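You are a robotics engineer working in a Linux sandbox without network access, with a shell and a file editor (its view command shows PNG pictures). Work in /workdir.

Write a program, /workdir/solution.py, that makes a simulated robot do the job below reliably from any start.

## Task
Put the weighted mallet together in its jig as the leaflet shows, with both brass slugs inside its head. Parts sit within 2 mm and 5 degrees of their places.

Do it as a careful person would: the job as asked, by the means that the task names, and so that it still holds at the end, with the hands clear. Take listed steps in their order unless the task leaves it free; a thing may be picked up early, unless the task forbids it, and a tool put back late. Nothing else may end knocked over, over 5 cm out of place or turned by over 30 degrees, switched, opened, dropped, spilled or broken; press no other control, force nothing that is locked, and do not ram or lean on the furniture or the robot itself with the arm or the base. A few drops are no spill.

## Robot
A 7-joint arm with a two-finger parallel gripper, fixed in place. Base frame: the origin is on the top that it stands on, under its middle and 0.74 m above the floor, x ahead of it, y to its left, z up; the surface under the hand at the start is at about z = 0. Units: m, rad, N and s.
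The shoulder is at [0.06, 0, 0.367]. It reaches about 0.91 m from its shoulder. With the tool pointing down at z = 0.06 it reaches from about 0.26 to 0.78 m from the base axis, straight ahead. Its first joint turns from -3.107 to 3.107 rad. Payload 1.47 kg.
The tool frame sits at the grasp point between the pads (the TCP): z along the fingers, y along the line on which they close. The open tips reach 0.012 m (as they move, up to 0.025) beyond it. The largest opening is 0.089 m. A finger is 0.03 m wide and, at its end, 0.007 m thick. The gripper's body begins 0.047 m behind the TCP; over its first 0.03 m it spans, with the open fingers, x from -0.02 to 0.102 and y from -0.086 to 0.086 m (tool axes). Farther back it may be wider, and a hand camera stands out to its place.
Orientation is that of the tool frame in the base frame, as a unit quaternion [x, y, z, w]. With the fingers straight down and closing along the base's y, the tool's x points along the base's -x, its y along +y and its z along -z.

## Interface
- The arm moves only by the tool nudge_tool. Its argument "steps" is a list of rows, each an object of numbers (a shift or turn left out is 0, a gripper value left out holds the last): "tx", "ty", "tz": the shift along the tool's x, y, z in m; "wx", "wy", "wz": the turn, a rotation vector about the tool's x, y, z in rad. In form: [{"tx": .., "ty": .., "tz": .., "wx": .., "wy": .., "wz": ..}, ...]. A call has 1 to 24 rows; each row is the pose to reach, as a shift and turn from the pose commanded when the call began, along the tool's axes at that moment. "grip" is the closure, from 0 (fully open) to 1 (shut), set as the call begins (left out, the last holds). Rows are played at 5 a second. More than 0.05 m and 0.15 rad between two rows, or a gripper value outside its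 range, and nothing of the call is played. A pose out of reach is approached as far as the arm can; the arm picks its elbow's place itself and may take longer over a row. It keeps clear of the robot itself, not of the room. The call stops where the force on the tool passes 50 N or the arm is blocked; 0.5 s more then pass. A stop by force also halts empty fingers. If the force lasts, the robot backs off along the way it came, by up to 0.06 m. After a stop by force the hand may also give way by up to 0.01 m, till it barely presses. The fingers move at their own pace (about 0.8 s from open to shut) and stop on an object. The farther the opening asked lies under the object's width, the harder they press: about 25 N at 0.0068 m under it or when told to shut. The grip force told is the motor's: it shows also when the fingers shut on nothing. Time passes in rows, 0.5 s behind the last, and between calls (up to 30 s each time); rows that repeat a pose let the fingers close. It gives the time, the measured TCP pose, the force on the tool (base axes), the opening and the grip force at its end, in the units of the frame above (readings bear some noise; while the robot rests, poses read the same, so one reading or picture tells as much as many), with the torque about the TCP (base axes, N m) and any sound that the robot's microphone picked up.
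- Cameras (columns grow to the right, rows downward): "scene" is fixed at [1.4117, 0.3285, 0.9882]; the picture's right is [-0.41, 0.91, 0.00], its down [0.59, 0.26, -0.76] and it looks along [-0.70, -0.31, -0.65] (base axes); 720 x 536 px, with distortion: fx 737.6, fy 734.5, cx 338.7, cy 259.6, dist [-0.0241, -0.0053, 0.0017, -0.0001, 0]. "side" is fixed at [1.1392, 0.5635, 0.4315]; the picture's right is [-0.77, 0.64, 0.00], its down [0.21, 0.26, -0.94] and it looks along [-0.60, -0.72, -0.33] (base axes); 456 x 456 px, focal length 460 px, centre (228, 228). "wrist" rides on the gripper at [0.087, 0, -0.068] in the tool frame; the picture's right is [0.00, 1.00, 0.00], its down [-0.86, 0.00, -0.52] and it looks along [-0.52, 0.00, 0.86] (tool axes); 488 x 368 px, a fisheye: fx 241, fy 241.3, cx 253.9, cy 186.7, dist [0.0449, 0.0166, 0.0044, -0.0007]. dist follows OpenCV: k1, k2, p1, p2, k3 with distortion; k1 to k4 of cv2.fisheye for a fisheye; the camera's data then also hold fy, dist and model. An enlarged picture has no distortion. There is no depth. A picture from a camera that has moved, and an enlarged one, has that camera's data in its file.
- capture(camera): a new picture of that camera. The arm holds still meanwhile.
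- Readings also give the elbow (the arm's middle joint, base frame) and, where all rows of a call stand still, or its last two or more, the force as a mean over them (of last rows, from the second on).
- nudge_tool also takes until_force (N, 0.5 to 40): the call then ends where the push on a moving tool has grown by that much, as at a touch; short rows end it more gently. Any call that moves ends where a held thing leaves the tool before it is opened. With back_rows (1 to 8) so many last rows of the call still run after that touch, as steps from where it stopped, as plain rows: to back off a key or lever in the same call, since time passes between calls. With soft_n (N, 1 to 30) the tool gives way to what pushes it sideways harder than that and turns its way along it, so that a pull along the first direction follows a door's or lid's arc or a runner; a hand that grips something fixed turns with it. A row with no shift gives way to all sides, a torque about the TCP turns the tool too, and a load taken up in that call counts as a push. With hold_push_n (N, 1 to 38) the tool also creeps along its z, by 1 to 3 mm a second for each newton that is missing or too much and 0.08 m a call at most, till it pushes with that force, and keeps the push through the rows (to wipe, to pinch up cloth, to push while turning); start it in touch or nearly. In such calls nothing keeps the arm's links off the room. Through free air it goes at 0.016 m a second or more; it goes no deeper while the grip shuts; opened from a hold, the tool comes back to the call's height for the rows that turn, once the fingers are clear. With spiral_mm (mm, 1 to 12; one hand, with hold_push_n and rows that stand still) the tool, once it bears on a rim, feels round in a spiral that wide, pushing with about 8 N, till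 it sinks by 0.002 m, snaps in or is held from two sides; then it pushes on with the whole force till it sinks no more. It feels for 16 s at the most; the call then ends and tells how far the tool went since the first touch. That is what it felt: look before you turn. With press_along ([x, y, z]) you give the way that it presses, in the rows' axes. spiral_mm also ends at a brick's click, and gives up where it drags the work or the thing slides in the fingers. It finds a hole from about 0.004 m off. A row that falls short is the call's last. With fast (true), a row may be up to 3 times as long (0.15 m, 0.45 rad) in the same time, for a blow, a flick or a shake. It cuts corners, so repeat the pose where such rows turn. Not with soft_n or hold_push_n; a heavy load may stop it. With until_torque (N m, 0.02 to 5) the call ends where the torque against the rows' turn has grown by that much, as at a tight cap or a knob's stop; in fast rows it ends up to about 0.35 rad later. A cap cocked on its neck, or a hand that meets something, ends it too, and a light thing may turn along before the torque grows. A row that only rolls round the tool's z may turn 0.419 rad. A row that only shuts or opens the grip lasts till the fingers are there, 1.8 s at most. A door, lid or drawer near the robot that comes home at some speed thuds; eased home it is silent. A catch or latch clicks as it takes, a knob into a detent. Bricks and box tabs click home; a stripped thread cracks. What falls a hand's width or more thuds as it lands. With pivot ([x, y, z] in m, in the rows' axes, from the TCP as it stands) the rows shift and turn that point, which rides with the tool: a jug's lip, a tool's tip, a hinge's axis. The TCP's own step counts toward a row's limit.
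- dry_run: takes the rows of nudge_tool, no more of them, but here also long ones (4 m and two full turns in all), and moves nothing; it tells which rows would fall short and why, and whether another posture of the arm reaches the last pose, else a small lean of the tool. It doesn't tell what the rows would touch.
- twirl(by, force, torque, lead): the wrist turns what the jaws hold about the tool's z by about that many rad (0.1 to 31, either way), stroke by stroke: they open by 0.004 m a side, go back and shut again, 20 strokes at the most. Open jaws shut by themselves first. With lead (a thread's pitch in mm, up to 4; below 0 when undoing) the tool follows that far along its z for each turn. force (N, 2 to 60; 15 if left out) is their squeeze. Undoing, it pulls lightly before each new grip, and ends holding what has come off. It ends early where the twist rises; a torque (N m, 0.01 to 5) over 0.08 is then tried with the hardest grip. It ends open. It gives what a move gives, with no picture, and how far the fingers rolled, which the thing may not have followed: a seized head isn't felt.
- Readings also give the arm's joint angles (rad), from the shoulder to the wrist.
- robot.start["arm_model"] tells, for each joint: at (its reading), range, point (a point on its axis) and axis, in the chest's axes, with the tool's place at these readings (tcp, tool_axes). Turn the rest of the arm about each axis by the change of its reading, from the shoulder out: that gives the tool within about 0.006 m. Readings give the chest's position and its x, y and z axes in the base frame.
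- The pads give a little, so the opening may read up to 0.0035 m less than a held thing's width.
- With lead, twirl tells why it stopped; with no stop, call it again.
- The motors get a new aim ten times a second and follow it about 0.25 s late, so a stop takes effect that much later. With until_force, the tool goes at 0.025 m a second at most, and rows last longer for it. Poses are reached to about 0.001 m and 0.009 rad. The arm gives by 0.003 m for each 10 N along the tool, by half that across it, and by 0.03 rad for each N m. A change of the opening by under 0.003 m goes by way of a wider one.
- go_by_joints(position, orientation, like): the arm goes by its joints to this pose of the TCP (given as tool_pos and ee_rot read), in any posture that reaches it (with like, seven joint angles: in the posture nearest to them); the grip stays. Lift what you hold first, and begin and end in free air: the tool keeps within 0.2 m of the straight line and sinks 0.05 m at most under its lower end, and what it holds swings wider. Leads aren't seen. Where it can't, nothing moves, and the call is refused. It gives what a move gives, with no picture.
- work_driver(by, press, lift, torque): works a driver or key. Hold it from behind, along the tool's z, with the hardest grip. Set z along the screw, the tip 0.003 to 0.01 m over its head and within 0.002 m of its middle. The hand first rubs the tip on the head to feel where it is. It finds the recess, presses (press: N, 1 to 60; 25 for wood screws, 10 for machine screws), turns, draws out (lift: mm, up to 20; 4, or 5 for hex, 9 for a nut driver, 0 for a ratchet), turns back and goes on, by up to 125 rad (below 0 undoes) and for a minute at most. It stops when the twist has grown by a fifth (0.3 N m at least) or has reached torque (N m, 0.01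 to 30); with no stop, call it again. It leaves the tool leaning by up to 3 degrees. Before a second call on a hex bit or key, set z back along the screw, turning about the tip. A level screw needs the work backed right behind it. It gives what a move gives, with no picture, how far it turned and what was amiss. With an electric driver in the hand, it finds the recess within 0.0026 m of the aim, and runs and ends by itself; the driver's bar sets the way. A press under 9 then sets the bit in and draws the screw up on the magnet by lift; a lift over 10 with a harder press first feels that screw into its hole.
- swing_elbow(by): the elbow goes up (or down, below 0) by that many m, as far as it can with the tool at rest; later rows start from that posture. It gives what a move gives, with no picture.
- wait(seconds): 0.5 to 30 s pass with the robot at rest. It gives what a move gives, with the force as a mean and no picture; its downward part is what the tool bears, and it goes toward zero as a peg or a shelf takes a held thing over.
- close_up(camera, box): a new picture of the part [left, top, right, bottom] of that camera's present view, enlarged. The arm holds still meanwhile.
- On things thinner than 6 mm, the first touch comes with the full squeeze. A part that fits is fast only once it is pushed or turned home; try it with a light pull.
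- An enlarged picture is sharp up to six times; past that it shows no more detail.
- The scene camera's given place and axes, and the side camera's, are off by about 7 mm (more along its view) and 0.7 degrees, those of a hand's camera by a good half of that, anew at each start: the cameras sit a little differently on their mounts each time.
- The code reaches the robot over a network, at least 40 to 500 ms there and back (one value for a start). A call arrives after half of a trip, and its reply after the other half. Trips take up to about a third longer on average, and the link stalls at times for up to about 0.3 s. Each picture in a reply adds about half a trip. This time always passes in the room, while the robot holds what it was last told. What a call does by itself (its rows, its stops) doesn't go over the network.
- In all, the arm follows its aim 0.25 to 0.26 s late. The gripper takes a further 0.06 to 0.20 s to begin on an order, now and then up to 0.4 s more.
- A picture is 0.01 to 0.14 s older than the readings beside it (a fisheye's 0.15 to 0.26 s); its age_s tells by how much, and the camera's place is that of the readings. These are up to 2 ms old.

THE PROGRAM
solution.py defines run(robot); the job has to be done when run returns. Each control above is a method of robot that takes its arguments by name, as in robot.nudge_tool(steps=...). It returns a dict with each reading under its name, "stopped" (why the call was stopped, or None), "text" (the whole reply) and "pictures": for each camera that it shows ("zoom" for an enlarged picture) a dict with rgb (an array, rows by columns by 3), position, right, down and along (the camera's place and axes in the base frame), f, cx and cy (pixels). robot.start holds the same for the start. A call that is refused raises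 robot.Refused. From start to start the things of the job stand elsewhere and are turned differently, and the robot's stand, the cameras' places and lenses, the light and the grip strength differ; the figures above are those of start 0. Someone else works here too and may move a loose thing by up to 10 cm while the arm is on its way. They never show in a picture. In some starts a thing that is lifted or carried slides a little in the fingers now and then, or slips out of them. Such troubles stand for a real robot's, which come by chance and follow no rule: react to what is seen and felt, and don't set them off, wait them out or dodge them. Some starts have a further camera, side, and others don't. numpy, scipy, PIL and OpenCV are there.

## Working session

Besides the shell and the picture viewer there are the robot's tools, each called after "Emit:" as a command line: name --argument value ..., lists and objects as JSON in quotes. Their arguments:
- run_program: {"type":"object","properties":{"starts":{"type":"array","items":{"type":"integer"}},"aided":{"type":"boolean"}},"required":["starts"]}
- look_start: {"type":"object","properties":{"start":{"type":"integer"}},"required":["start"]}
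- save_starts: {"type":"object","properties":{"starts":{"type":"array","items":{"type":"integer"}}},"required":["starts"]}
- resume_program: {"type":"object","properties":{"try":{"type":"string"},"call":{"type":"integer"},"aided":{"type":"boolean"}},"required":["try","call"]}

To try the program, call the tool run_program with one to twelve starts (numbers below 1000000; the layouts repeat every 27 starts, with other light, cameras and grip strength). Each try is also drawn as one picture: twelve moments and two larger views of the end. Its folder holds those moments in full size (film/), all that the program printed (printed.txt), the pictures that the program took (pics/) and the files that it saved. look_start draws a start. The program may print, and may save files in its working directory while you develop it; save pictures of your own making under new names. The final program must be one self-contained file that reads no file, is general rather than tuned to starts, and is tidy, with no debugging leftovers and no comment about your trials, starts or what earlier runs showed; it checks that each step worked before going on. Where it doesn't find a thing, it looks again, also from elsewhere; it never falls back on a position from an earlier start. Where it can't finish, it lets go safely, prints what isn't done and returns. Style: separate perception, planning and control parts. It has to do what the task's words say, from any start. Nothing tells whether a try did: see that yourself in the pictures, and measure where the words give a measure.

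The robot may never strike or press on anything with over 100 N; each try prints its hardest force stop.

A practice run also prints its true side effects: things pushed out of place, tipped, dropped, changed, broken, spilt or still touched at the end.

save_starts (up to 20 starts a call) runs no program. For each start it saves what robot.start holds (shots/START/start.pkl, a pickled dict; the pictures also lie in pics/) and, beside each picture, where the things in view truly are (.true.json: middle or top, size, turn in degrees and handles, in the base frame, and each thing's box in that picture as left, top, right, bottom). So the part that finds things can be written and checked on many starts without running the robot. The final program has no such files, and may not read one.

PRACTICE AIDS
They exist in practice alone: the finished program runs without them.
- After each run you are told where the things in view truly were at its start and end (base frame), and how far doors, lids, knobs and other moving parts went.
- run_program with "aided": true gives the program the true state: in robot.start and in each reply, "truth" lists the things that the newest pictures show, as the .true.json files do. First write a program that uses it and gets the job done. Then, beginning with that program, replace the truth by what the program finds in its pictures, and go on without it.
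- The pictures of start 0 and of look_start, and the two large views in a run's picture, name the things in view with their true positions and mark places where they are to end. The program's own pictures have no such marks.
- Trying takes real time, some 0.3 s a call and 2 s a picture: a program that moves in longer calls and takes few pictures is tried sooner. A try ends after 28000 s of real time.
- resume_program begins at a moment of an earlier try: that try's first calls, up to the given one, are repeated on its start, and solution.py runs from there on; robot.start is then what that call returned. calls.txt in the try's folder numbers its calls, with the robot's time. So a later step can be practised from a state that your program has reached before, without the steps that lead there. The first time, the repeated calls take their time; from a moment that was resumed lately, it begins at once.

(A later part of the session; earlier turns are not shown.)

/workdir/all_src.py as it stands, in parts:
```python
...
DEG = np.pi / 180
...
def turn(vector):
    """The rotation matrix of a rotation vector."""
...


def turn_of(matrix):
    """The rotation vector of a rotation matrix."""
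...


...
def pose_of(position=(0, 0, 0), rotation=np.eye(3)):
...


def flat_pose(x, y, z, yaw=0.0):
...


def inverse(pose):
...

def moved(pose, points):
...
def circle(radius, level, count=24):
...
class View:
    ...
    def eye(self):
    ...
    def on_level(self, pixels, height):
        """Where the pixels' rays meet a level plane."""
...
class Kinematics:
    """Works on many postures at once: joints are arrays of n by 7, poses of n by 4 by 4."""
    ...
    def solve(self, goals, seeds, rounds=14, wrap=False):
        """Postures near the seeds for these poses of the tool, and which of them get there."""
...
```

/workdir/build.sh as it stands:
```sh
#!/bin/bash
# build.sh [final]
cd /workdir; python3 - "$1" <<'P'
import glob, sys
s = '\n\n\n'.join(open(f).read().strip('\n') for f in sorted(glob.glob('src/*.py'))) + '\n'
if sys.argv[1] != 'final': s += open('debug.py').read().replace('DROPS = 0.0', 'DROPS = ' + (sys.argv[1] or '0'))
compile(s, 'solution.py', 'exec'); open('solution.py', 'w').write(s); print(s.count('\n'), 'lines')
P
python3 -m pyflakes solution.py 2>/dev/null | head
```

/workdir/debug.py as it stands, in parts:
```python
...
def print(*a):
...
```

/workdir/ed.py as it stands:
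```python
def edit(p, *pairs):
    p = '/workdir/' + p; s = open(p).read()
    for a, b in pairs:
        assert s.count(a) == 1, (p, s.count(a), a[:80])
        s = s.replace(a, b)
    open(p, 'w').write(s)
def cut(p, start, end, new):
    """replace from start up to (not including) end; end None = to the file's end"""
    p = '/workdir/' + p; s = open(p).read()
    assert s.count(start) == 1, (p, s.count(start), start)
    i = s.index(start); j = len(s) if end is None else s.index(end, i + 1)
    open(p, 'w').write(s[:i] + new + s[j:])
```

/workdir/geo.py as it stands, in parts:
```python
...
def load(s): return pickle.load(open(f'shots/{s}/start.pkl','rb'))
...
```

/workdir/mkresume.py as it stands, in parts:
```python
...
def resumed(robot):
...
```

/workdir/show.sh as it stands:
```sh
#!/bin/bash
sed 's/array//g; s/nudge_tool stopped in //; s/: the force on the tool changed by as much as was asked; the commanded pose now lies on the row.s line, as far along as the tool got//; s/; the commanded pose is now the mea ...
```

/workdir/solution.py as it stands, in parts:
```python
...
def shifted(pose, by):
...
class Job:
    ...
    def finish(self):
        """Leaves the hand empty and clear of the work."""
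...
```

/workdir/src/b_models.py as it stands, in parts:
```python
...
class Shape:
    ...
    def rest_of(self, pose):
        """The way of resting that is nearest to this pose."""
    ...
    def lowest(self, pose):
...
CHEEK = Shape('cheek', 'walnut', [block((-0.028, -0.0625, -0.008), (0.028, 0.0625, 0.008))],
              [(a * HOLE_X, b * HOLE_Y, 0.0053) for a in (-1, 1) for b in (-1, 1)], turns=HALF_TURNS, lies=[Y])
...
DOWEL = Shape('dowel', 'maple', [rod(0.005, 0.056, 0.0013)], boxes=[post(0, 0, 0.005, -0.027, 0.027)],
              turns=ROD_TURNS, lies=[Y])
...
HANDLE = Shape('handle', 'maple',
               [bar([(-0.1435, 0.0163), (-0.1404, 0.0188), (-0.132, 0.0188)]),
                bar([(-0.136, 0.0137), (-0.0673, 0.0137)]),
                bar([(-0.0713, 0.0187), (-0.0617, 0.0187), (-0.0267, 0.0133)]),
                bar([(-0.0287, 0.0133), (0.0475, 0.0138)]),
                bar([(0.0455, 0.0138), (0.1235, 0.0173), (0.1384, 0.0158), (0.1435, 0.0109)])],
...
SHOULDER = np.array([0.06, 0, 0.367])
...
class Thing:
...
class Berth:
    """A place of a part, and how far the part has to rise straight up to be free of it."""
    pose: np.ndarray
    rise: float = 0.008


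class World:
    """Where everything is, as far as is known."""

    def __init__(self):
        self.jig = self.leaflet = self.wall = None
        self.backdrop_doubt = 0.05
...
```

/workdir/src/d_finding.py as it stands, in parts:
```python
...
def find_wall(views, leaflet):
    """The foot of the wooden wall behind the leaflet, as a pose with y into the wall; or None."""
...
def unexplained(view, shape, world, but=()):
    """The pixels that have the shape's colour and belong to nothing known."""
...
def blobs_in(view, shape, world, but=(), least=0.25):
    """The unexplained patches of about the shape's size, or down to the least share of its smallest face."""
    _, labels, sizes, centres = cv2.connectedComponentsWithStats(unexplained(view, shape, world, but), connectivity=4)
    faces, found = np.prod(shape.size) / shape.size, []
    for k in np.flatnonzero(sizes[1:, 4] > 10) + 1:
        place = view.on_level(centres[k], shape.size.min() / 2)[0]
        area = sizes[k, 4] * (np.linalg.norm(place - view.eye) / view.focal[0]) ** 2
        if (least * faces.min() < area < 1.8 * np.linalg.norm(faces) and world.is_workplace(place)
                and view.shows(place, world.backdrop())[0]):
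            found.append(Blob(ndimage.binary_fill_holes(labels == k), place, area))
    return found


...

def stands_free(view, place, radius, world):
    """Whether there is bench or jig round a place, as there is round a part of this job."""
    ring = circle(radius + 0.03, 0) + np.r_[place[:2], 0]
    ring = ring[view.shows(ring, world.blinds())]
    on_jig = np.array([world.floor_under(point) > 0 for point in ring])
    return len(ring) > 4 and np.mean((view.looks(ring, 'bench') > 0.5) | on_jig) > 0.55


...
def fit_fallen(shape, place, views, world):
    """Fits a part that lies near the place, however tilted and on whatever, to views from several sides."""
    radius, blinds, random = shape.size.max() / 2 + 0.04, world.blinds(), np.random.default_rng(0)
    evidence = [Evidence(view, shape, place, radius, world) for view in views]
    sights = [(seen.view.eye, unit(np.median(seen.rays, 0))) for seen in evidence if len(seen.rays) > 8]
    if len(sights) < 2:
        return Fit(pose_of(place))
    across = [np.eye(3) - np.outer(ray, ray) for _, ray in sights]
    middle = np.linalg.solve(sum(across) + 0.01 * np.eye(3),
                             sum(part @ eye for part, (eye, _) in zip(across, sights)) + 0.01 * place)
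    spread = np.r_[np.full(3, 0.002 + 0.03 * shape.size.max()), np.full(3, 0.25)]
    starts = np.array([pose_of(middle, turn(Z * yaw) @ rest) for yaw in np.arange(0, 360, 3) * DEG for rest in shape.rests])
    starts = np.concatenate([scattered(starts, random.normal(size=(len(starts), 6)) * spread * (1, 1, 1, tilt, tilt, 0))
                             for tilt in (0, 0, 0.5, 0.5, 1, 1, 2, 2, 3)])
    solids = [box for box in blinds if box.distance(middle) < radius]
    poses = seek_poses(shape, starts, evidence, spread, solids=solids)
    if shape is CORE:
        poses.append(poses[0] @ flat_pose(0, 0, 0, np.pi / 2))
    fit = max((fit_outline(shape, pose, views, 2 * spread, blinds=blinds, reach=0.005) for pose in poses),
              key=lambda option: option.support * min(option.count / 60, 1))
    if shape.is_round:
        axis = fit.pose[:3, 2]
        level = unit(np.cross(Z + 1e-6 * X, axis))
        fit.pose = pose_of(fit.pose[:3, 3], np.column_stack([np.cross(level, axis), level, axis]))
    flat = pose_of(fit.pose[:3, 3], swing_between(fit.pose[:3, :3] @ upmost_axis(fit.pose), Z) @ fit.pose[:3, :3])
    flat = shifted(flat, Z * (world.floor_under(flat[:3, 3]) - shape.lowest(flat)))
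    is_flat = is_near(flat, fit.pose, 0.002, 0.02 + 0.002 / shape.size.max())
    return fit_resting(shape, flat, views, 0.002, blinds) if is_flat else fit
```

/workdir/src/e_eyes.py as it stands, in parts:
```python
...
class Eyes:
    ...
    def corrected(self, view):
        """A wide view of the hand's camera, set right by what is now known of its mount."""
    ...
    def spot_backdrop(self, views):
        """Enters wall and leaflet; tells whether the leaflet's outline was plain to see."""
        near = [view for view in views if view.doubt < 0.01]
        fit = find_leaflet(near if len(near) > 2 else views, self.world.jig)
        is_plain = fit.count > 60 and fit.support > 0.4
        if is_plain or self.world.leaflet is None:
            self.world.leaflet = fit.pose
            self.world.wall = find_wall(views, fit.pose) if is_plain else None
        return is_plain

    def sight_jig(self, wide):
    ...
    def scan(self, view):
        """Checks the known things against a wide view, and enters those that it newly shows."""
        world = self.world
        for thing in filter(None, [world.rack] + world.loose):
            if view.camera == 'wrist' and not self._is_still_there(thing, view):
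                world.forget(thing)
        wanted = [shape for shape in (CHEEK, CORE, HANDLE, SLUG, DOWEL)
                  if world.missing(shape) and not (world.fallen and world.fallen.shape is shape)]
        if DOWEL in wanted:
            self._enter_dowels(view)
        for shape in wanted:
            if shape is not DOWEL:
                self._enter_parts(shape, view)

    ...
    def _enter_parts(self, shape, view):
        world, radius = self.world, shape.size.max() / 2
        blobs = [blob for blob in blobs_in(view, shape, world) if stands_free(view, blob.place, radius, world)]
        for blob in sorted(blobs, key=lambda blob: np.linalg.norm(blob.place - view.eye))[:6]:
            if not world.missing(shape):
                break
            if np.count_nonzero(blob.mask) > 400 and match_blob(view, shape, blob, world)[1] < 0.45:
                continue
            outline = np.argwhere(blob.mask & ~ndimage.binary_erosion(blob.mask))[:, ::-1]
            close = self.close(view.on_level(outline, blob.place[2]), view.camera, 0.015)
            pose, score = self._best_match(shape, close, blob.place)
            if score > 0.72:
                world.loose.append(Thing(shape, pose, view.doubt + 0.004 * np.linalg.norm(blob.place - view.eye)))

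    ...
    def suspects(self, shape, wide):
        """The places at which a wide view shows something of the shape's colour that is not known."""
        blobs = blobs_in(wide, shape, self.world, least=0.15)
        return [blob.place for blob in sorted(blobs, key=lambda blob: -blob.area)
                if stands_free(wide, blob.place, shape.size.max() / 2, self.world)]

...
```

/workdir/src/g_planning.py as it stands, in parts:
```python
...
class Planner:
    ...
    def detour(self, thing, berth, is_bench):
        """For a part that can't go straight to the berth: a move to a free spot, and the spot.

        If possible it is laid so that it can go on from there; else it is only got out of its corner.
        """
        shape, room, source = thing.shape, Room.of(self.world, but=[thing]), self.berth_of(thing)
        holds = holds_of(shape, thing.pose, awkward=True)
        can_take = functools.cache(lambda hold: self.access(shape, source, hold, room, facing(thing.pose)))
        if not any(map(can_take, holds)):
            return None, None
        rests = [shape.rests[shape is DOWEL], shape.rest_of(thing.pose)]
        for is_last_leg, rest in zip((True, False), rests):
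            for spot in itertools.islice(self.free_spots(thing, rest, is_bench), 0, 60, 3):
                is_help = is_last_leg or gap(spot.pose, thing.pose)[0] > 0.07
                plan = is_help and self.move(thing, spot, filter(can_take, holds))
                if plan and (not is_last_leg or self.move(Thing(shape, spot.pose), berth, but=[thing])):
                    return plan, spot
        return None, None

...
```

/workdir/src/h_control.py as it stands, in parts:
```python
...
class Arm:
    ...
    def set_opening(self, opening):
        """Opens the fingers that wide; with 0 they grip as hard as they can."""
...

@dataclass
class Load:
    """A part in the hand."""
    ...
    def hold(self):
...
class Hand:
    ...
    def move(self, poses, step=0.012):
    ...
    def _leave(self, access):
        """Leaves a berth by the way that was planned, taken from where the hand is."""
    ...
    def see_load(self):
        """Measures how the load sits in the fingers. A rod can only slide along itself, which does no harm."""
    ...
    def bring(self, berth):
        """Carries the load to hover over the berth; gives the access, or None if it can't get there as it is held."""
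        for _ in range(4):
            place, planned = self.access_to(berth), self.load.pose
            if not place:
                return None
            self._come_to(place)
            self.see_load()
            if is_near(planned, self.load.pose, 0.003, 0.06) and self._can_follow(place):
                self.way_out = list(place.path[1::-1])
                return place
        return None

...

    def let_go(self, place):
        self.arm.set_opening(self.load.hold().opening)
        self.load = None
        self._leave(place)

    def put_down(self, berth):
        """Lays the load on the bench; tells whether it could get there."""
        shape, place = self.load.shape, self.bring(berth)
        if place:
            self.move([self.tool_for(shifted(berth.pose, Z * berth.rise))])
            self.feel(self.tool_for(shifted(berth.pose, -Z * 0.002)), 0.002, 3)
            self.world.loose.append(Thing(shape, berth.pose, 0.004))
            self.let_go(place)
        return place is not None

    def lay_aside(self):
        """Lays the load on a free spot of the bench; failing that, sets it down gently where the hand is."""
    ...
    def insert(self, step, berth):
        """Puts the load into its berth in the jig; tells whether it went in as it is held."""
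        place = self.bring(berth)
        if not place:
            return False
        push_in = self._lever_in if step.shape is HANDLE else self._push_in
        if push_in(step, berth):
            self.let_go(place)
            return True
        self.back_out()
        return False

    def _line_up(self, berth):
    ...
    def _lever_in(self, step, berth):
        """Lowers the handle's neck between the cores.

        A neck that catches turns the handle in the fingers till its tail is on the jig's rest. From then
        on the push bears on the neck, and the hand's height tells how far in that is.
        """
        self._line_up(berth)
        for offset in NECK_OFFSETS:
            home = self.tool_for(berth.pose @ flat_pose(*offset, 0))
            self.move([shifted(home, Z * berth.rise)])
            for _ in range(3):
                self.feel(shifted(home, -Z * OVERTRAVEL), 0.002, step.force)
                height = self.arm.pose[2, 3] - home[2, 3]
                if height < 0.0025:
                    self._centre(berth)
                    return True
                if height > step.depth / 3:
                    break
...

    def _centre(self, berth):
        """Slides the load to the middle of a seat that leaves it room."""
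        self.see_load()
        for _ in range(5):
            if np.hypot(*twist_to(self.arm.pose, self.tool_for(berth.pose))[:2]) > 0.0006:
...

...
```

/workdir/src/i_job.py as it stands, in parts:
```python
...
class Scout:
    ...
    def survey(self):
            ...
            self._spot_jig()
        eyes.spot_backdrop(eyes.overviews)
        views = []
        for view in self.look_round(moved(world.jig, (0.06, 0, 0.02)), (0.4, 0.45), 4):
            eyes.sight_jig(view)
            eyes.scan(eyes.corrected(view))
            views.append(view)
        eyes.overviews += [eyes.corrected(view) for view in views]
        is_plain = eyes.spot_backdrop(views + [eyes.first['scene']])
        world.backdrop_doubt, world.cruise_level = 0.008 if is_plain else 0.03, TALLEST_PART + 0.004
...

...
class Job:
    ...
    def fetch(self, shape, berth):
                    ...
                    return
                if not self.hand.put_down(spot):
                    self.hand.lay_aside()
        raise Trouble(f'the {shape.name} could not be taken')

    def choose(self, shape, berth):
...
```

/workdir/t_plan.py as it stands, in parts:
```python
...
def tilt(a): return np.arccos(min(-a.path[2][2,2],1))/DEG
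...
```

```bash
cd /workdir && cat > /tmp/e1.py <<'E'
import sys; sys.path.insert(0, '/workdir')
from ed import *
edit('src/d_finding.py', ('''@dataclass
class Blob:''', '''def nearest_wall(leaflet):
    """As near as the wall can be: just behind the leaflet, but leaving the robot room."""
    return leaflet @ flat_pose(0, max(0.11, moved(inverse(leaflet), SHOULDER)[1] + 0.22), 0)


@dataclass
class Blob:'''))
edit('src/e_eyes.py', ('''            self.world.leaflet = fit.pose
            self.world.wall = find_wall(views, fit.pose) if is_plain else None
''', '''            wall = find_wall(views, fit.pose) if is_plain else None
            self.world.leaflet, self.world.wall = fit.pose, nearest_wall(fit.pose) if wall is None else wall
'''))
edit('src/i_job.py', ('''        eyes.spot_backdrop(eyes.overviews)
        views = []
''', '''        is_plain, views = eyes.spot_backdrop(eyes.overviews), []
'''), ('''            views.append(view)
        eyes.overviews +=''', '''            views.append(view)
            is_plain = is_plain or eyes.spot_backdrop(eyes.overviews + [eyes.corrected(view) for view in views])
        eyes.overviews +='''),
('''                if not self.hand.put_down(spot):
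                    self.hand.lay_aside()
''', '''                if not self.hand.put_down(spot):
                    self.hand.lay_aside()
                    break
'''))
edit('src/b_models.py', ('''    rise: float = 0.008

''', '''    rise: float = 0.008

    @property
    def is_tipped(self):
        """Whether a part that is let go here will topple."""
        return np.abs(self.pose[2, :3]).max() < 0.9

'''))
edit('src/g_planning.py', ('''        If possible it is laid so that it can go on from there; else it is only got out of its corner.
''', '''        If possible it is laid so that it can go on from there. Else it is only got out of its corner,
        and if it lies on its side it is tipped so far that it will topple flat.
'''), ('''        rests = [shape.rests[shape is DOWEL], shape.rest_of(thing.pose)]
        for is_last_leg, rest in zip((True, False), rests):
''', '''        present = shape.rest_of(thing.pose)
        legs = [(True, shape.rests[shape is DOWEL]), (False, present)]
        if present[2, 2] < 0.5 and not shape.is_round:
            legs.insert(1, (False, turn(turn_of(present) / 2)))
        for is_last_leg, rest in legs:
'''))
edit('src/h_control.py', ('''    def let_go(self, place):
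        self.arm.set_opening(self.load.hold().opening)
        self.load = None
        self._leave(place)
''', '''    def let_go(self, place, slide=0.0):
        """Opens the fingers, draws them back along themselves by the slide, and leaves."""
        self.arm.set_opening(self.load.hold().opening)
        self.load = None
        if slide:
            self.move([self.arm.pose @ pose_of(-Z * slide)], 0.004)
        self._leave(place)
'''), ('''            self.world.loose.append(Thing(shape, berth.pose, 0.004))
            self.let_go(place)
''', '''            (self.world.gone if berth.is_tipped else self.world.loose).append(Thing(shape, berth.pose, 0.004))
            self.let_go(place, 0.028 * berth.is_tipped)
'''))
E
python3 /tmp/e1.py && cat > t_tip.py <<'E'
from t_plan import *
st = load(9); K = Kinematics(st)
for shape in (HANDLE, CHEEK):
  for x, y, yaw in ((0.262, 0.4, 0), (0.45, 0.1, 40), (0.6, -0.2, 100), (0.35, -0.3, 200)):
    W = World(); W.cruise_level = 0.072; W.jig = flat_pose(0.0, 0.6, 0, 0)
    rest = pose_of(rotation=shape.rests[1]); th = Thing(shape, flat_pose(x, y, -shape.lowest(rest), yaw * DEG) @ rest, 0.001); W.loose = [th]
    P = Planner(K, W); t = time.time(); berth = Berth(W.jig @ pose_of((0.1016 * (shape is HANDLE), 0, 0.04)), 0.03)
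    plan, spot = P.detour(th, berth, lambda p: np.ones(len(p), bool))
    print(shape.name, x, y, yaw, plan is not None, spot and (spot.is_tipped, spot.pose[:3, 3], tilt(plan[0]), tilt(plan[1]), plan[0].hold.pose[:3, 3], plan[0].hold.is_square), '%.0f s' % (time.time() - t))
E
python3 t_tip.py
```

```text
handle 0.262 0.4 0 True (np.True_, array([0.34  , 0.4   , 0.0209]), np.float64(0.0), np.float64(45.00000000000001), array([-0.    ,  0.0281,  0.    ]), True) 29 s
handle 0.45 0.1 40 True (np.True_, array([0.38  , 0.12  , 0.0209]), np.float64(9.999999999999975), np.float64(45.863970536175266), array([0.0018, 0.0303, 0.    ]), True) 27 s
handle 0.6 -0.2 100 True (np.True_, array([ 0.54  , -0.24  ,  0.0209]), np.float64(0.0), np.float64(45.000000000000014), array([0.    , 0.0281, 0.    ]), True) 23 s
handle 0.35 -0.3 200 True (np.True_, array([ 0.42  , -0.32  ,  0.0209]), np.float64(0.0), np.float64(45.00000000000001), array([-0.    ,  0.0281,  0.    ]), True) 27 s
cheek 0.262 0.4 0 True (np.True_, array([0.34  , 0.4   , 0.0255]), np.float64(0.0), np.float64(45.00000000000001), array([-0.0315,  0.    ,  0.    ]), True) 14 s
cheek 0.45 0.1 40 True (np.True_, array([0.38  , 0.12  , 0.0255]), np.float64(0.0), np.float64(45.000000000000014), array([-0.0315,  0.    ,  0.    ]), True) 18 s
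cheek 0.6 -0.2 100 True (np.True_, array([ 0.54  , -0.24  ,  0.0255]), np.float64(0.0), np.float64(45.000000000000014), array([-0.0315,  0.    ,  0.    ]), True) 21 s
cheek 0.35 -0.3 200 True (np.True_, array([ 0.42  , -0.32  ,  0.0255]), np.float64(0.0), np.float64(45.00000000000001), array([-0.0315,  0.    ,  0.    ]), True) 22 s
```

```bash
cd /workdir && cat > body.py <<'E'
def run(robot):
    robot.start['pictures']['scene'] = robot.capture(camera='scene')['pictures']['scene']
    job = resumed(robot); job.hand.load = None
    try: job.run()
    except Trouble as t: print('Stopped', t)
    job.finish()
E
python3 mkresume.py 019_start36 302 body.py && cat debug.py >> solution.py && python3 -m pyflakes solution.py
```

```text
python3.13: No module named pyflakes
```

Emit:
resume_program --try "019_start36" --call 536 --aided true

```text
start 36: the program ran to its end; ended at 1196 s after 96 calls; force stops 0; side effects: none; picture: runs/027_start36/film.png
truly, at the start (base frame, m): mallet cheek middle [0.321, 0.306, 0.008], turned -117.0 degrees; mallet cheek middle [0.564, 0.294, 0.008], turned -170.0 degrees; mallet core middle [0.653, 0.132, 0.012], turned -178.0 degrees; brass slug middle [0.213, -0.001, 0.012], turned -75.0 degrees; mallet core middle [0.872, 0.105, 0.012], turned 65.0 degrees; brass slug middle [-0.101, 0.224, 0.012], turned -109.0 degrees; maple dowel middle [0.121, 0.266, 0.033], turned 146.0 degrees; maple dowel middle [0.086, 0.289, 0.033], turned 146.0 degrees; maple dowel middle [0.052, 0.313, 0.033], turned 146.0 degrees; maple dowel middle [0.017, 0.336, 0.033], turned 146.0 degrees; mallet handle middle [0.655, 0.025, 0.012], turned 177.0 degrees; dowel rack middle [0.069, 0.301, 0.011], turned 146.0 degrees
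truly, at the end (base frame, m): mallet cheek middle [0.42, 0.125, 0.02], turned -180.0 degrees; mallet cheek middle [0.422, 0.125, 0.06], turned -180.0 degrees; mallet core middle [0.421, 0.163, 0.04], turned -180.0 degrees; mallet core middle [0.421, 0.086, 0.04], turned 0.0 degrees; brass slug middle [-0.056, 0.174, 0.012], turned -108.0 degrees; maple dowel middle [0.439, 0.163, 0.04], turned 146.0 degrees; maple dowel middle [0.402, 0.163, 0.04], turned 124.0 degrees; maple dowel middle [0.44, 0.086, 0.04], turned 124.0 degrees; maple dowel middle [0.402, 0.086, 0.04], turned 56.0 degrees; mallet handle middle [0.319, 0.126, 0.04], turned 180.0 degrees; mallet leaflet middle [0.392, -0.146, 0.133], turned -176.0 degrees
The mallet is put together.
```

```bash
cd /workdir && ./show.sh 027_start36 150 | grep -v ' held ' | head -60; echo; ./show.sh 019_start36 170 | grep -n -i -E 'slug' | head -20; which pyflakes; python3 -c "import pyflakes" ; python3 -c "import pylint"; python3 -c "import ruff"
```

```text
2 1059s backdrop True sup 0.50 n 162 leaflet 10.2 267.3 4 e None wall 0.453 1 cpu 3.8
6 1066s sight True sup 0.92 n 172 -0. 1.7 -2.9 2.8 -3.1 -1.9 jig 421. 126.1 179.92 doubt 12.0
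8 1066s scan wrist cpu 2.3 +cheek0.565 0.295 e 1.1 0.7 -0. +handle0.261 0.401 e 1.8 0.5 -0. 
12 1074s sight True sup 0.83 n 161 -0.9 1.6 -3.1 1.9 -2.4 -0.5 jig 420.5 125.8 179.90 doubt 2.2
17 1082s sight True sup 0.83 n 176 -0.8 2.5 -3. 3.8 -2.1 -0.4 jig 420.6 125.6 179.91 doubt 1.6
22 1092s sight True sup 0.77 n 161 0.4 2.5 -2.9 4. -4.3 1.3 jig 420.6 125.5 179.78 doubt 1.4
22 1092s backdrop True sup 0.75 n 438 leaflet 28.1 270.3 4 e -0.6 1.3 0. wall 0.456 0 cpu 5.3
26 1103s sight True sup 0.89 n 190 -0.9 3.2 -3.2 5.3 -1.9 -0.9 jig 420.6 125.6 179.90 doubt 1.0
30 1109s sight True sup 0.89 n 135 -1.2 3.4 -3.3 5.6 -1.3 -0.1 jig 420.7 125.5 179.88 doubt 0.8
34 1114s sight True sup 0.76 n 157 -1.5 3.5 -3.3 5.6 -0.7 1. jig 420.6 125.4 179.83 doubt 0.7
40 1123s measure True sup 1.00 n 254 e 1.1 0.2 -0. 
46 1135s take handle True tilt 10 w 27.3 cost 0.3 
61 1152s release at 101.8 -0.3 39.9 F 0.6 0.8 -1.7
65 1155s seated handle True sup 1.00 n 252 0.5 0.6 -0.3 -0.1 0.6 -4. 
70 1162s measure True sup 1.00 n 426 e 0.9 -0.1 -0. 
76 1174s take cheek True tilt 0 w 55.9 cost 0.3 
88 1185s release at -1.7 0.8 59.8 F -0.6 0.6 2.7
92 1190s seated cheek True sup 0.85 n 331 1.8 -0.7 -0.4 3.2 -1.2 1.2
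96 1196s !! The mallet is put together.
96 1196s end real 171 cpu 27

19:75 120s scan wrist cpu 0.6 +slug-0.1 0.225 e 1.2 1. -0.5
58:241 397s take slug True tilt 30 w 17.5 cost 0.7 
60:250 410s seated slug False
61:255 415s seated slug True
63:267 439s take slug True tilt 40 w 17.8 cost 0.5 
65:277 454s seated slug False
66:282 460s seated slug Truewhich: no pyflakes in (/usr/local/sbin:/usr/local/bin:/usr/sbin:/usr/bin:/sbin:/bin)
Traceback (most recent call last):
  File "<string>", line 1, in <module>
    import pyflakes
ModuleNotFoundError: No module named 'pyflakes'
Traceback (most recent call last):
  File "<string>", line 1, in <module>
    import pylint
ModuleNotFoundError: No module named 'pylint'
Traceback (most recent call last):
  File "<string>", line 1, in <module>
    import ruff
ModuleNotFoundError: No module named 'ruff'
```

View /workdir/runs/027_start36/film.png

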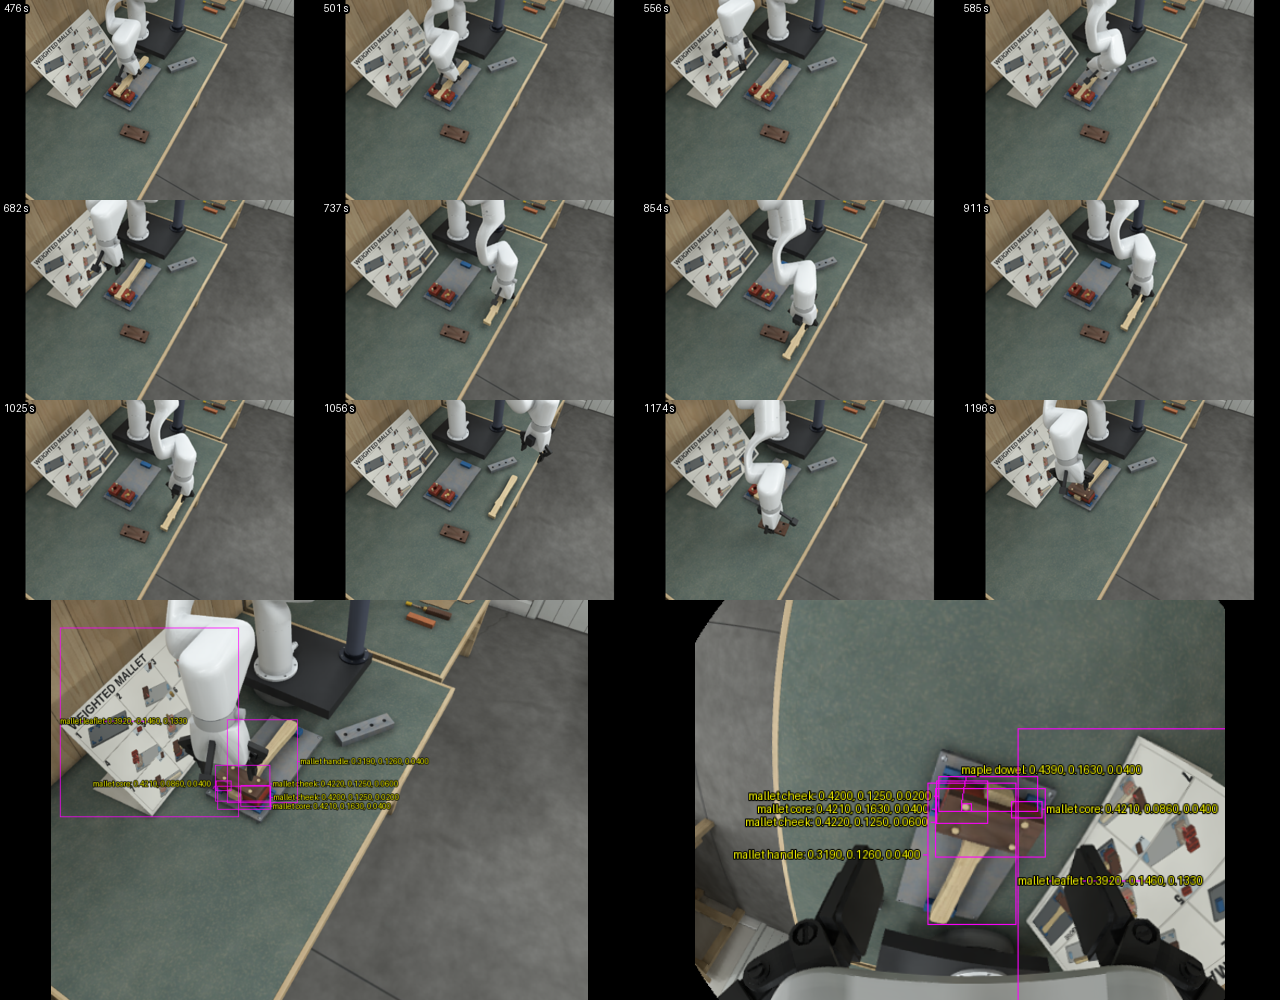

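```bash
cd /workdir && ./show.sh 027_start36 150 | awk '$1>=76' | head; for d in runs/01[789]_start*; do echo -n "$(basename $d) "; grep -E 'seated (cheek|core|handle) True' $d/dbg.txt | sed 's/.*seated \([a-z]*\) True.*n [0-9]* \[/\1 /; s/\]//' | awk '{printf "%s(%.1f,%.1f) ", substr($1,1,2), $2, $3}'; echo; done
```

```text
76 1174s take cheek True tilt 0 w 55.9 cost 0.3 
80 1177s held sup 0.88 n 406 -0.1 0.5 -0.2 -0.4 e 1. 0.4 -0.7
84 1180s held sup 0.95 n 406 -0.1 0. 0.4 -0.9 e 0.3 0.4 -0.7
88 1185s held sup 0.77 n 278 -0.2 -0. -0.3 1.4 e 0.3 -0.5 -0.2
88 1185s release at -1.7 0.8 59.8 F -0.6 0.6 2.7
92 1190s seated cheek True sup 0.85 n 331 1.8 -0.7 -0.4 3.2 -1.2 1.2
96 1196s !! The mallet is put together.
96 1196s end real 171 cpu 27
017_start10 ch(0.7,0.2) co(1.1,0.2) co(0.7,0.0) ha(0.1,-0.4) ch(0.2,-0.2) 
017_start12 ch(-0.1,0.2) co(-0.1,0.7) co(-0.1,0.1) ha(0.6,-0.7) ch(0.8,0.8) 
017_start13 ch(0.2,0.3) co(0.7,0.8) co(0.4,-0.1) ha(0.5,-0.3) ch(-0.5,0.9) 
017_start14 ch(-0.5,-0.2) 
017_start15 ch(0.5,-0.2) co(0.7,0.1) co(0.9,-0.7) ha(-0.2,0.1) ch(0.1,0.1) 
017_start16 ch(-0.3,0.2) co(0.1,0.2) co(0.7,0.1) ha(-0.5,0.6) ch(-0.2,0.0) 
017_start17 ch(0.5,0.0) co(0.8,0.1) co(1.4,-0.2) ha(0.4,0.1) ch(-0.7,-0.0) 
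017_start18 ch(0.5,-0.2) co(0.6,-0.1) co(0.6,-0.3) ha(-0.0,-0.0) ch(0.1,-0.7) 
017_start19 ch(-0.0,-0.5) co(0.8,-1.6) co(0.2,-0.3) ha(0.2,-0.7) ch(0.7,-2.0) 
017_start2 ch(-0.9,-0.4) co(-0.5,-1.2) co(-0.6,-0.7) ha(-1.5,0.6) ch(-0.5,-0.6) 
017_start6 ch(0.4,-0.6) co(0.3,-0.4) co(0.9,-0.7) ha(-0.0,-0.6) ch(0.5,-0.1) 
017_start8 ch(0.5,-0.5) co(1.1,-1.0) 
018_start10 ch(0.5,0.3) co(1.1,-0.2) co(0.9,-1.0) ha(0.1,-0.1) ch(-0.3,-0.9) 
018_start13 ch(0.3,0.4) co(0.5,0.5) co(1.4,-0.5) ha(1.1,-0.8) ch(0.8,-0.3) 
018_start14 ch(-0.3,-0.0) co(-0.7,0.8) co(-0.3,0.1) 
018_start16 ch(-0.1,-0.4) co(0.7,0.2) co(0.2,-1.1) ha(0.4,-0.8) ch(0.6,-0.5) 
019_start14 ch(-0.1,-0.3) co(0.9,0.4) co(0.9,-0.0) 
019_start27 ch(-0.3,-0.4) co(0.8,0.1) co(0.1,-0.1) ha(0.1,-0.0) ch(-0.0,-1.0) 
019_start28 ch(-0.3,-0.1) co(0.5,-1.2) co(-0.4,-0.5) ha(-0.3,-1.1) ch(0.3,0.2) 
019_start30 ch(0.6,-0.2) co(1.0,-0.3) co(1.0,-0.5) ha(0.6,0.3) ch(-1.0,0.1) 
019_start31 ch(0.4,0.4) co(0.8,-0.4) co(1.3,-0.6) ha(1.2,0.1) ch(0.7,-0.1) 
019_start32 ch(-0.4,0.5) co(-0.0,0.6) co(0.8,0.4) ha(0.7,0.8) ch(-0.2,0.6) 
019_start34 ch(-0.2,0.2) co(0.4,0.5) co(-0.1,-0.1) ha(-0.1,0.5) ch(-0.4,-0.9) 
019_start35 ch(0.6,-0.3) co(0.0,-0.1) co(1.0,-0.1) ha(-0.1,-0.0) ch(-0.6,-0.5) 
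019_start36 ch(0.6,0.6) co(0.8,0.2) co(1.2,1.1) 
019_start38 ch(0.4,0.2) co(0.9,-0.1) co(0.5,0.7) ha(0.9,-0.2) ch(0.1,1.3) 
019_start41 ch(-0.3,0.1) co(0.1,0.6) co(0.3,0.6) ha(1.0,0.3) ch(-0.5,-0.4) 
019_start46 ch(0.1,-0.8) co(0.7,-0.7) co(-0.8,-1.0) ha(0.2,-0.3) ch(0.7,-0.9) 
```

```bash
cd /workdir && cat > t_bias.py <<'E'
import pickle, glob, numpy as np, collections
np.set_printoptions(precision=2, suppress=True, linewidth=200)
R = collections.defaultdict(list)
for d in sorted(glob.glob('runs/01[789]_start*')):
    try: log = pickle.load(open(d + '/log.pkl', 'rb'))
    except Exception: continue
    last = {}
    for e in log:
        if e['tag'] != 'seated': continue
        ts = [np.array(t['centre']) for t in e['truth'] if t['name'].endswith(e['shape'])]
        if not ts: continue
        g = e['guess']; t = min(ts, key=lambda t: np.linalg.norm(t - g[:3, 3]))
        if np.linalg.norm(t - g[:3, 3]) > 0.003 or np.linalg.norm(e['pose'][:3, 3] - t) > 0.003: continue
        key = e['shape'] + ('U' if g[2, 3] > 0.05 else '')
        T = e['tool'][:3, :3]
        last[key, tuple(g[:2, 3].round(3))] = np.r_[(t - g[:3, 3])[:2], (e['pose'][:3, 3] - t)[:2], (T.T @ (t - g[:3, 3]))[:2], (T.T @ (e['pose'][:3, 3] - t))[:2]] * 1e3
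    for (k, _), v in last.items(): R[k].append(v)
print('cols: true-seat (world xy), fit-true (world xy), true-seat (tool xy), fit-true (tool xy)')
for k, v in R.items():
    v = np.array(v); print(k, len(v), 'mean', v.mean(0), 'sd', v.std(0), 'max', np.sort(np.hypot(v[:, 0], v[:, 1]))[-4:])
E
python3 t_bias.py; python3 - <<'E'
import json,glob
f=sorted(glob.glob('/workdir/shots/0/pics/*.true.json'))[0]; t=json.load(open(f)); print(t.keys()); print(t['things'][0])
E
```

```text
cols: true-seat (world xy), fit-true (world xy), true-seat (tool xy), fit-true (tool xy)
cheek 28 mean [ 0.13 -0.04 -0.03 -0.01  0.18  0.09  0.02 -0.01] sd [0.58 0.39 0.5  0.52 0.48 0.47 0.44 0.57] max [0.98 1.22 1.26 1.31]
dowel 111 mean [ 0.11  0.06  0.09 -0.13  0.09 -0.18  0.1   0.29] sd [0.63 0.6  0.57 0.5  0.57 0.62 0.45 0.48] max [1.5  1.68 1.77 1.77]
core 53 mean [ 0.6  -0.17 -0.09  0.04  0.55 -0.14 -0.28  0.  ] sd [0.87 0.65 0.57 0.48 0.67 0.87 0.5  0.49] max [2.11 2.13 2.2  2.53]
handle 23 mean [ 0.26 -0.48 -0.02  0.36  0.34  0.26 -0.23 -0.2 ] sd [0.9  0.77 0.63 0.54 0.82 0.88 0.52 0.63] max [1.86 2.04 2.06 2.54]
cheekU 23 mean [ 0.02 -0.21  0.01 -0.01  0.13 -0.15  0.03  0.1 ] sd [0.8  0.88 0.58 0.54 0.76 0.89 0.57 0.54] max [1.57 1.57 1.73 2.85]
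dict_keys(['time_s', 'things'])
{'name': 'mallet cheek', 'centre': [0.536, -0.022, 0.008], 'size': [0.056, 0.125, 0.016], 'yaw': 62.0, 'tilt': 0, 'foot_top_z': [0.0, 0.016], 'box': [321, 313, 392, 366]}
```

```bash
cd /workdir && cat > /tmp/e2.py <<'E'
import sys; sys.path.insert(0, '/workdir')
from ed import *
edit('src/h_control.py', ('''        if push_in(step, berth):
            self.let_go(place)
            return True
''', '''        if push_in(step, berth):
            if not step.shape.is_round:
                self._centre(berth)
            self.let_go(place)
            return True
'''), ('''                    self._centre(berth)
                    return True
                if height > step.depth''', '''                    self.see_load()
                    return True
                if height > step.depth'''), ('''        """Slides the load to the middle of a seat that leaves it room."""
        self.see_load()
''', '''        """Slides the load to the middle of the play that its seat leaves it."""
'''))
E
python3 /tmp/e2.py; cat > body.py <<'E'
def run(robot):
    robot.start['pictures']['scene'] = robot.capture(camera='scene')['pictures']['scene']
    job = resumed(robot); h, w = job.hand, job.world
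    w.leaflet, w.backdrop_doubt = flat_pose(0.392, -0.146, 0, -176 * DEG), 0.01
    w.wall = nearest_wall(w.leaflet)
    h.move([shifted(h.arm.pose, Z * 0.06)])
    for roll in (69, -69):
        if h.put_down(Berth(pose_of((0.34, 0.31, 0.042), turn(Z * 0.3) @ turn(X * roll * DEG)))): break
    print('dropped', h.load, roll)
    try: job.run()
    except Trouble as t: print('Stopped', t)
    job.finish()
E
python3 mkresume.py 019_start36 302 body.py && cat debug.py >> solution.py; sed -i 's/^python3 -m pyflakes.*//' build.sh
```

```text
(no output)
```

Emit:
resume_program --try "019_start36" --call 302 --aided true

```text
start 36: the program ran to its end; ended at 1535 s after 561 calls; force stops 0; side effects: none; picture: runs/028_start36/film.png
truly, at the start (base frame, m): mallet cheek middle [0.321, 0.306, 0.008], turned -117.0 degrees; mallet cheek middle [0.564, 0.294, 0.008], turned -170.0 degrees; mallet core middle [0.653, 0.132, 0.012], turned -178.0 degrees; brass slug middle [0.213, -0.001, 0.012], turned -75.0 degrees; mallet core middle [0.872, 0.105, 0.012], turned 65.0 degrees; brass slug middle [-0.101, 0.224, 0.012], turned -109.0 degrees; maple dowel middle [0.121, 0.266, 0.033], turned 146.0 degrees; maple dowel middle [0.086, 0.289, 0.033], turned 146.0 degrees; maple dowel middle [0.052, 0.313, 0.033], turned 146.0 degrees; maple dowel middle [0.017, 0.336, 0.033], turned 146.0 degrees; mallet handle middle [0.655, 0.025, 0.012], turned 177.0 degrees; dowel rack middle [0.069, 0.301, 0.011], turned 146.0 degrees
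truly, at the end (base frame, m): mallet cheek middle [0.42, 0.125, 0.02], turned 180.0 degrees; mallet cheek middle [0.42, 0.126, 0.06], turned 180.0 degrees; mallet core middle [0.42, 0.164, 0.04], turned -180.0 degrees; mallet core middle [0.42, 0.087, 0.04], turned 0.0 degrees; brass slug middle [-0.056, 0.174, 0.012], turned -108.0 degrees; maple dowel middle [0.439, 0.164, 0.04], turned 147.0 degrees; maple dowel middle [0.402, 0.164, 0.04], turned 124.0 degrees; maple dowel middle [0.438, 0.087, 0.04], turned 124.0 degrees; maple dowel middle [0.401, 0.087, 0.04], turned 57.0 degrees; mallet handle middle [0.319, 0.125, 0.04], turned -180.0 degrees; mallet leaflet middle [0.392, -0.146, 0.133], turned -176.0 degrees
dropped Load(shape=<<run_path>.Shape object at 0x7f90528e4af0>, pose=array([[-1. , -0. , -0.2,  0. ],
       [-0. ,  1. ,  0. , -0. ],
       [ 0.2,  0. , -1. ,  0. ],
       [ 0. ,  0. ,  0. ,  1. ]]), width=0.0276) -69
jig: the handle has left the fingers
lower cheek: the handle is not to be seen
The mallet is put together.
```

```bash
cd /workdir && ./show.sh 028_start36 160 | grep -v -E ' held |sight|suspects wrist handle $' | head -70
```

```text
2 479s !! dropped Loadshape=<<run_path>.Shape object at 0x7f90528e4af0> pose=-1. -0. -0.2 0. 
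 -0. 1. 0. -0. 
 0.2 0. -1. 0. 
 0. 0. 0. 1. width=0.0276 -69
3 482s backdrop True sup 0.47 n 139 leaflet 25.6 270.2 5 e 2.2 1.3 0. wall 0.38 5 cpu 3.2
5 489s release at 184.9 -213.6 335.2 F -0.2 -0.2 -1.3
6 491s SOUND heard thud
10 491s scan wrist cpu 1.4 +cheek0.566 0.295 e 1.9 1.2 -0. 
11 497s !! jig: the handle has left the fingers
12 498s backdrop True sup 0.53 n 140 leaflet 25.6 270.5 4 e None wall 0.381 4 cpu 3.0
30 525s backdrop True sup 0.89 n 367 leaflet 28.1 270.2 4 e 0.2 1.6 0. wall 0.468 1 cpu 5.5
45 551s suspects wrist handle 0.813 0.442 0.258 0.258 -0.044 0.448 -0.227 0.383
59 572s fallen handle False sup 0.12 n 267 jig -395.5 -303.8 184.2 tilt 4 e 605. 82.3 172.2 true tilt 180 cpu 4.5
63 581s fallen handle False sup 0.12 n 349 jig -365.2 -285.9 189.6 tilt 2 e 574.6 64.4 177.6 true tilt 180 cpu 6.6
76 606s fallen handle False sup 0.16 n 282 jig 131.3 -189.3 170.8 tilt 48 e 77.9 -30.9 158.8 true tilt 180 cpu 6.4
83 624s fallen handle False sup 0.07 n 151 jig 52.3 -176.6 198.8 tilt 57 e 156.9 -43.9 186.8 true tilt 180 cpu 7.7
97 653s fallen handle False sup 0.07 n 234 jig 487.6 -269.5 185.3 tilt 83 e -278.1 50.2 173.3 true tilt 180 cpu 4.4
101 663s fallen handle False sup 0.08 n 227 jig 426.5 -296.7 201.2 tilt 53 e -217. 77.2 189.2 true tilt 180 cpu 5.5
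105 673s suspects scene handle 
114 685s suspects wrist handle 0.527 0.423 0.255 0.265
127 705s fallen handle False sup 0.39 n 170 jig -96.8 -171.5 165.3 tilt 47 e 306. -49.3 153.3 true tilt 180 cpu 5.6
131 716s fallen handle False sup 0.03 n 439 jig -105.2 -263.9 164.2 tilt 27 e 314.6 43.1 152.2 true tilt 180 cpu 7.6
134 728s suspects wrist handle 0.264 0.247
140 737s suspects wrist handle -0.206 0.332 0.517 0.443
155 760s fallen handle False sup 0.16 n 145 jig 679. -165.1 228.3 tilt 21 e -469.8 -53.7 216.3 true tilt 180 cpu 4.4
161 772s fallen handle False sup 0.10 n 129 jig 669.1 -209.9 200.4 tilt 51 e -459.9 -8.9 188.4 true tilt 180 cpu 5.8
167 788s suspects wrist handle 0.271 0.24
175 801s suspects wrist handle 0.268 0.251 0.393 0.445
188 818s fallen handle False sup 0.10 n 102 jig 56.3 -356.7 235.9 tilt 37 e 153.3 136.3 223.9 true tilt 180 cpu 4.9
193 831s fallen handle False sup 0.09 n 217 jig 115.9 -344.3 179.9 tilt 18 e 93.7 124.1 167.9 true tilt 180 cpu 6.1
196 841s suspects wrist handle 0.166 0.365
208 856s fallen handle False sup 0.00 n 0 jig 254.9 -239.1 12. tilt 0 e -45.5 19.2 0. true tilt 180 cpu 0.4
213 866s fallen handle False sup 0.00 n 0 jig 254.9 -239.1 12. tilt 0 e -45.5 19.2 0. true tilt 180 cpu 0.3
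216 872s suspects wrist handle 0.211 0.34 -0.223 0.278
228 888s fallen handle False sup 0.18 n 66 jig 221.7 -275.2 207.4 tilt 11 e -12.2 55.2 195.4 true tilt 180 cpu 5.2
232 899s fallen handle False sup 0.13 n 119 jig 229.2 -322.4 204.7 tilt 4 e -19.6 102.4 192.7 true tilt 180 cpu 4.7
238 921s suspects wrist handle 0.586 0.403
251 942s fallen handle False sup 0.00 n 0 jig -164.2 -277.8 12. tilt 0 e 373.6 56.8 0. true tilt 180 cpu 0.5
255 948s fallen handle False sup 0.00 n 0 jig -164.2 -277.8 12. tilt 0 e 373.6 56.8 0. true tilt 180 cpu 0.4
258 953s suspects wrist handle -0.22 0.316
267 969s suspects wrist handle -0.235 0.204
279 1003s suspects wrist handle 0.137 0.382 -0.232 0.235
291 1019s fallen handle False sup 0.19 n 198 jig 313. -316.8 151.1 tilt 86 e -103.4 97.1 139.1 true tilt 180 cpu 5.9
295 1030s fallen handle False sup 0.09 n 164 jig 303.6 -336.7 203. tilt 85 e -94. 116.9 191. true tilt 180 cpu 7.7
302 1061s suspects wrist handle 0.639 0.383
315 1082s fallen handle False sup 0.43 n 278 jig -266.7 -340.9 12.9 tilt 86 e 476.3 119.6 0.9 true tilt 180 cpu 6.7
319 1094s fallen handle False sup 0.12 n 278 jig -256.8 -277.3 234. tilt 18 e 466.2 56.1 222. true tilt 180 cpu 6.6
331 1118s suspects wrist handle 0.737 0.394
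344 1136s fallen handle False sup 0.11 n 134 jig -349.7 -430.5 135. tilt 59 e 559.5 209.1 123. true tilt 180 cpu 4.1
349 1148s fallen handle False sup 0.09 n 338 jig -301.6 -282.3 187.8 tilt 5 e 511. 61. 175.8 true tilt 180 cpu 6.3
356 1164s suspects wrist handle -0.218 0.318
359 1169s suspects wrist handle -0.232 0.321
362 1174s suspects wrist handle 0.712 0.375
374 1191s fallen handle False sup 0.43 n 293 jig -360.8 -330.7 -14.7 tilt 83 e 570.4 109.2 -26.7 true tilt 180 cpu 5.3
378 1201s fallen handle False sup 0.04 n 342 jig -329.8 -240.4 225.8 tilt 67 e 539.1 19. 213.8 true tilt 180 cpu 3.7
390 1224s suspects wrist handle 0.757 0.337
403 1243s fallen handle False sup 0.23 n 253 jig -359.7 -248.2 204. tilt 79 e 569. 26.7 192. true tilt 180 cpu 4.9
408 1256s fallen handle False sup 0.22 n 285 jig -391.8 -288.9 169.4 tilt 58 e 601.2 67.4 157.4 true tilt 180 cpu 7.0
412 1272s suspects wrist handle 0.81 0.383
425 1289s fallen handle False sup 0.12 n 138 jig -337.2 -291.8 201.1 tilt 40 e 546.7 70.4 189.1 true tilt 180 cpu 5.4
432 1306s fallen handle False sup 0.19 n 315 jig -387.9 -278.5 187. tilt 32 e 597.4 56.9 175. true tilt 180 cpu 5.9
443 1330s suspects wrist handle 0.853 0.343
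456 1348s fallen handle False sup 0.14 n 205 jig -320.6 -160.2 203. tilt 39 e 529.7 -61.2 191. true tilt 180 cpu 5.4
461 1362s fallen handle False sup 0.07 n 248 jig -341. -181.9 197.5 tilt 25 e 550.2 -39.5 185.5 true tilt 180 cpu 6.5
461 1362s !! lower cheek: the handle is not to be seen
464 1374s suspects wrist handle -0.218 0.3 0.261 0.259
487 1424s fallen handle True sup 0.89 n 325 jig 208.6 -220.9 12. tilt 0 e 0.7 0.9 -0. true tilt 180 cpu 5.4
491 1437s scan wrist cpu 0.2 +handle0.213 0.347 e 0.7 0.9 -0. 
492 1437s measure True sup 0.97 n 254 e 0.2 0.7 0. 
498 1449s take handle True tilt 10 w 27.5 cost 0.4 
```

```bash
cd /workdir && (for r in 028 019 018; do python3 t_fal2.py $r; done > /tmp/before.txt 2>&1 &) ; sleep 1; cat > /tmp/e3.py <<'E'
import sys; sys.path.insert(0, '/workdir')
from ed import *
edit('src/d_finding.py', ('''    middle = np.linalg.solve(sum(across) + 0.01 * np.eye(3),
                             sum(part @ eye for part, (eye, _) in zip(across, sights)) + 0.01 * place)
''', '''    tether = np.diag([0.01, 0.01, (5 * shape.size.max()) ** 2])
    middle = np.linalg.solve(sum(across) + tether,
                             sum(part @ eye for part, (eye, _) in zip(across, sights)) + tether @ place)
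'''), ('''    _, labels, sizes, centres = cv2.connectedComponentsWithStats(unexplained(view, shape, world, but), connectivity=4)
''', '''    _, labels, sizes, _ = cv2.connectedComponentsWithStats(unexplained(view, shape, world, but), connectivity=4)
'''), ('''        place = view.on_level(centres[k], shape.size.min() / 2)[0]
''', '''        pixels = np.argwhere(labels == k)[::sizes[k, 4] // 200 + 1, ::-1]
        place = np.median(view.on_level(pixels, shape.size.min() / 2), 0)
'''), ('''def stands_free(view, place, radius, world):
    """Whether there is bench or jig round a place, as there is round a part of this job."""
    ring = circle(radius + 0.03, 0) + np.r_[place[:2], 0]
''', '''def stands_free(view, shape, place, world):
    """Whether there is bench or jig round a place, as there is round a part of this job."""
    ring = circle(min(shape.size.max() / 2 + 0.03, 0.09), 0) + np.r_[place[:2], 0]
'''))
edit('src/e_eyes.py', ('''        world, radius = self.world, shape.size.max() / 2
        blobs = [blob for blob in blobs_in(view, shape, world) if stands_free(view, blob.place, radius, world)]
''', '''        world = self.world
        blobs = [blob for blob in blobs_in(view, shape, world) if stands_free(view, shape, blob.place, world)]
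'''), ('stands_free(wide, blob.place, shape.size.max() / 2, self.world)', 'stands_free(wide, shape, blob.place, self.world)'))
E
sleep 240; cat /tmp/before.txt | wc -l; pgrep -f t_fal2 | wc -l
```

```text
26
0
```

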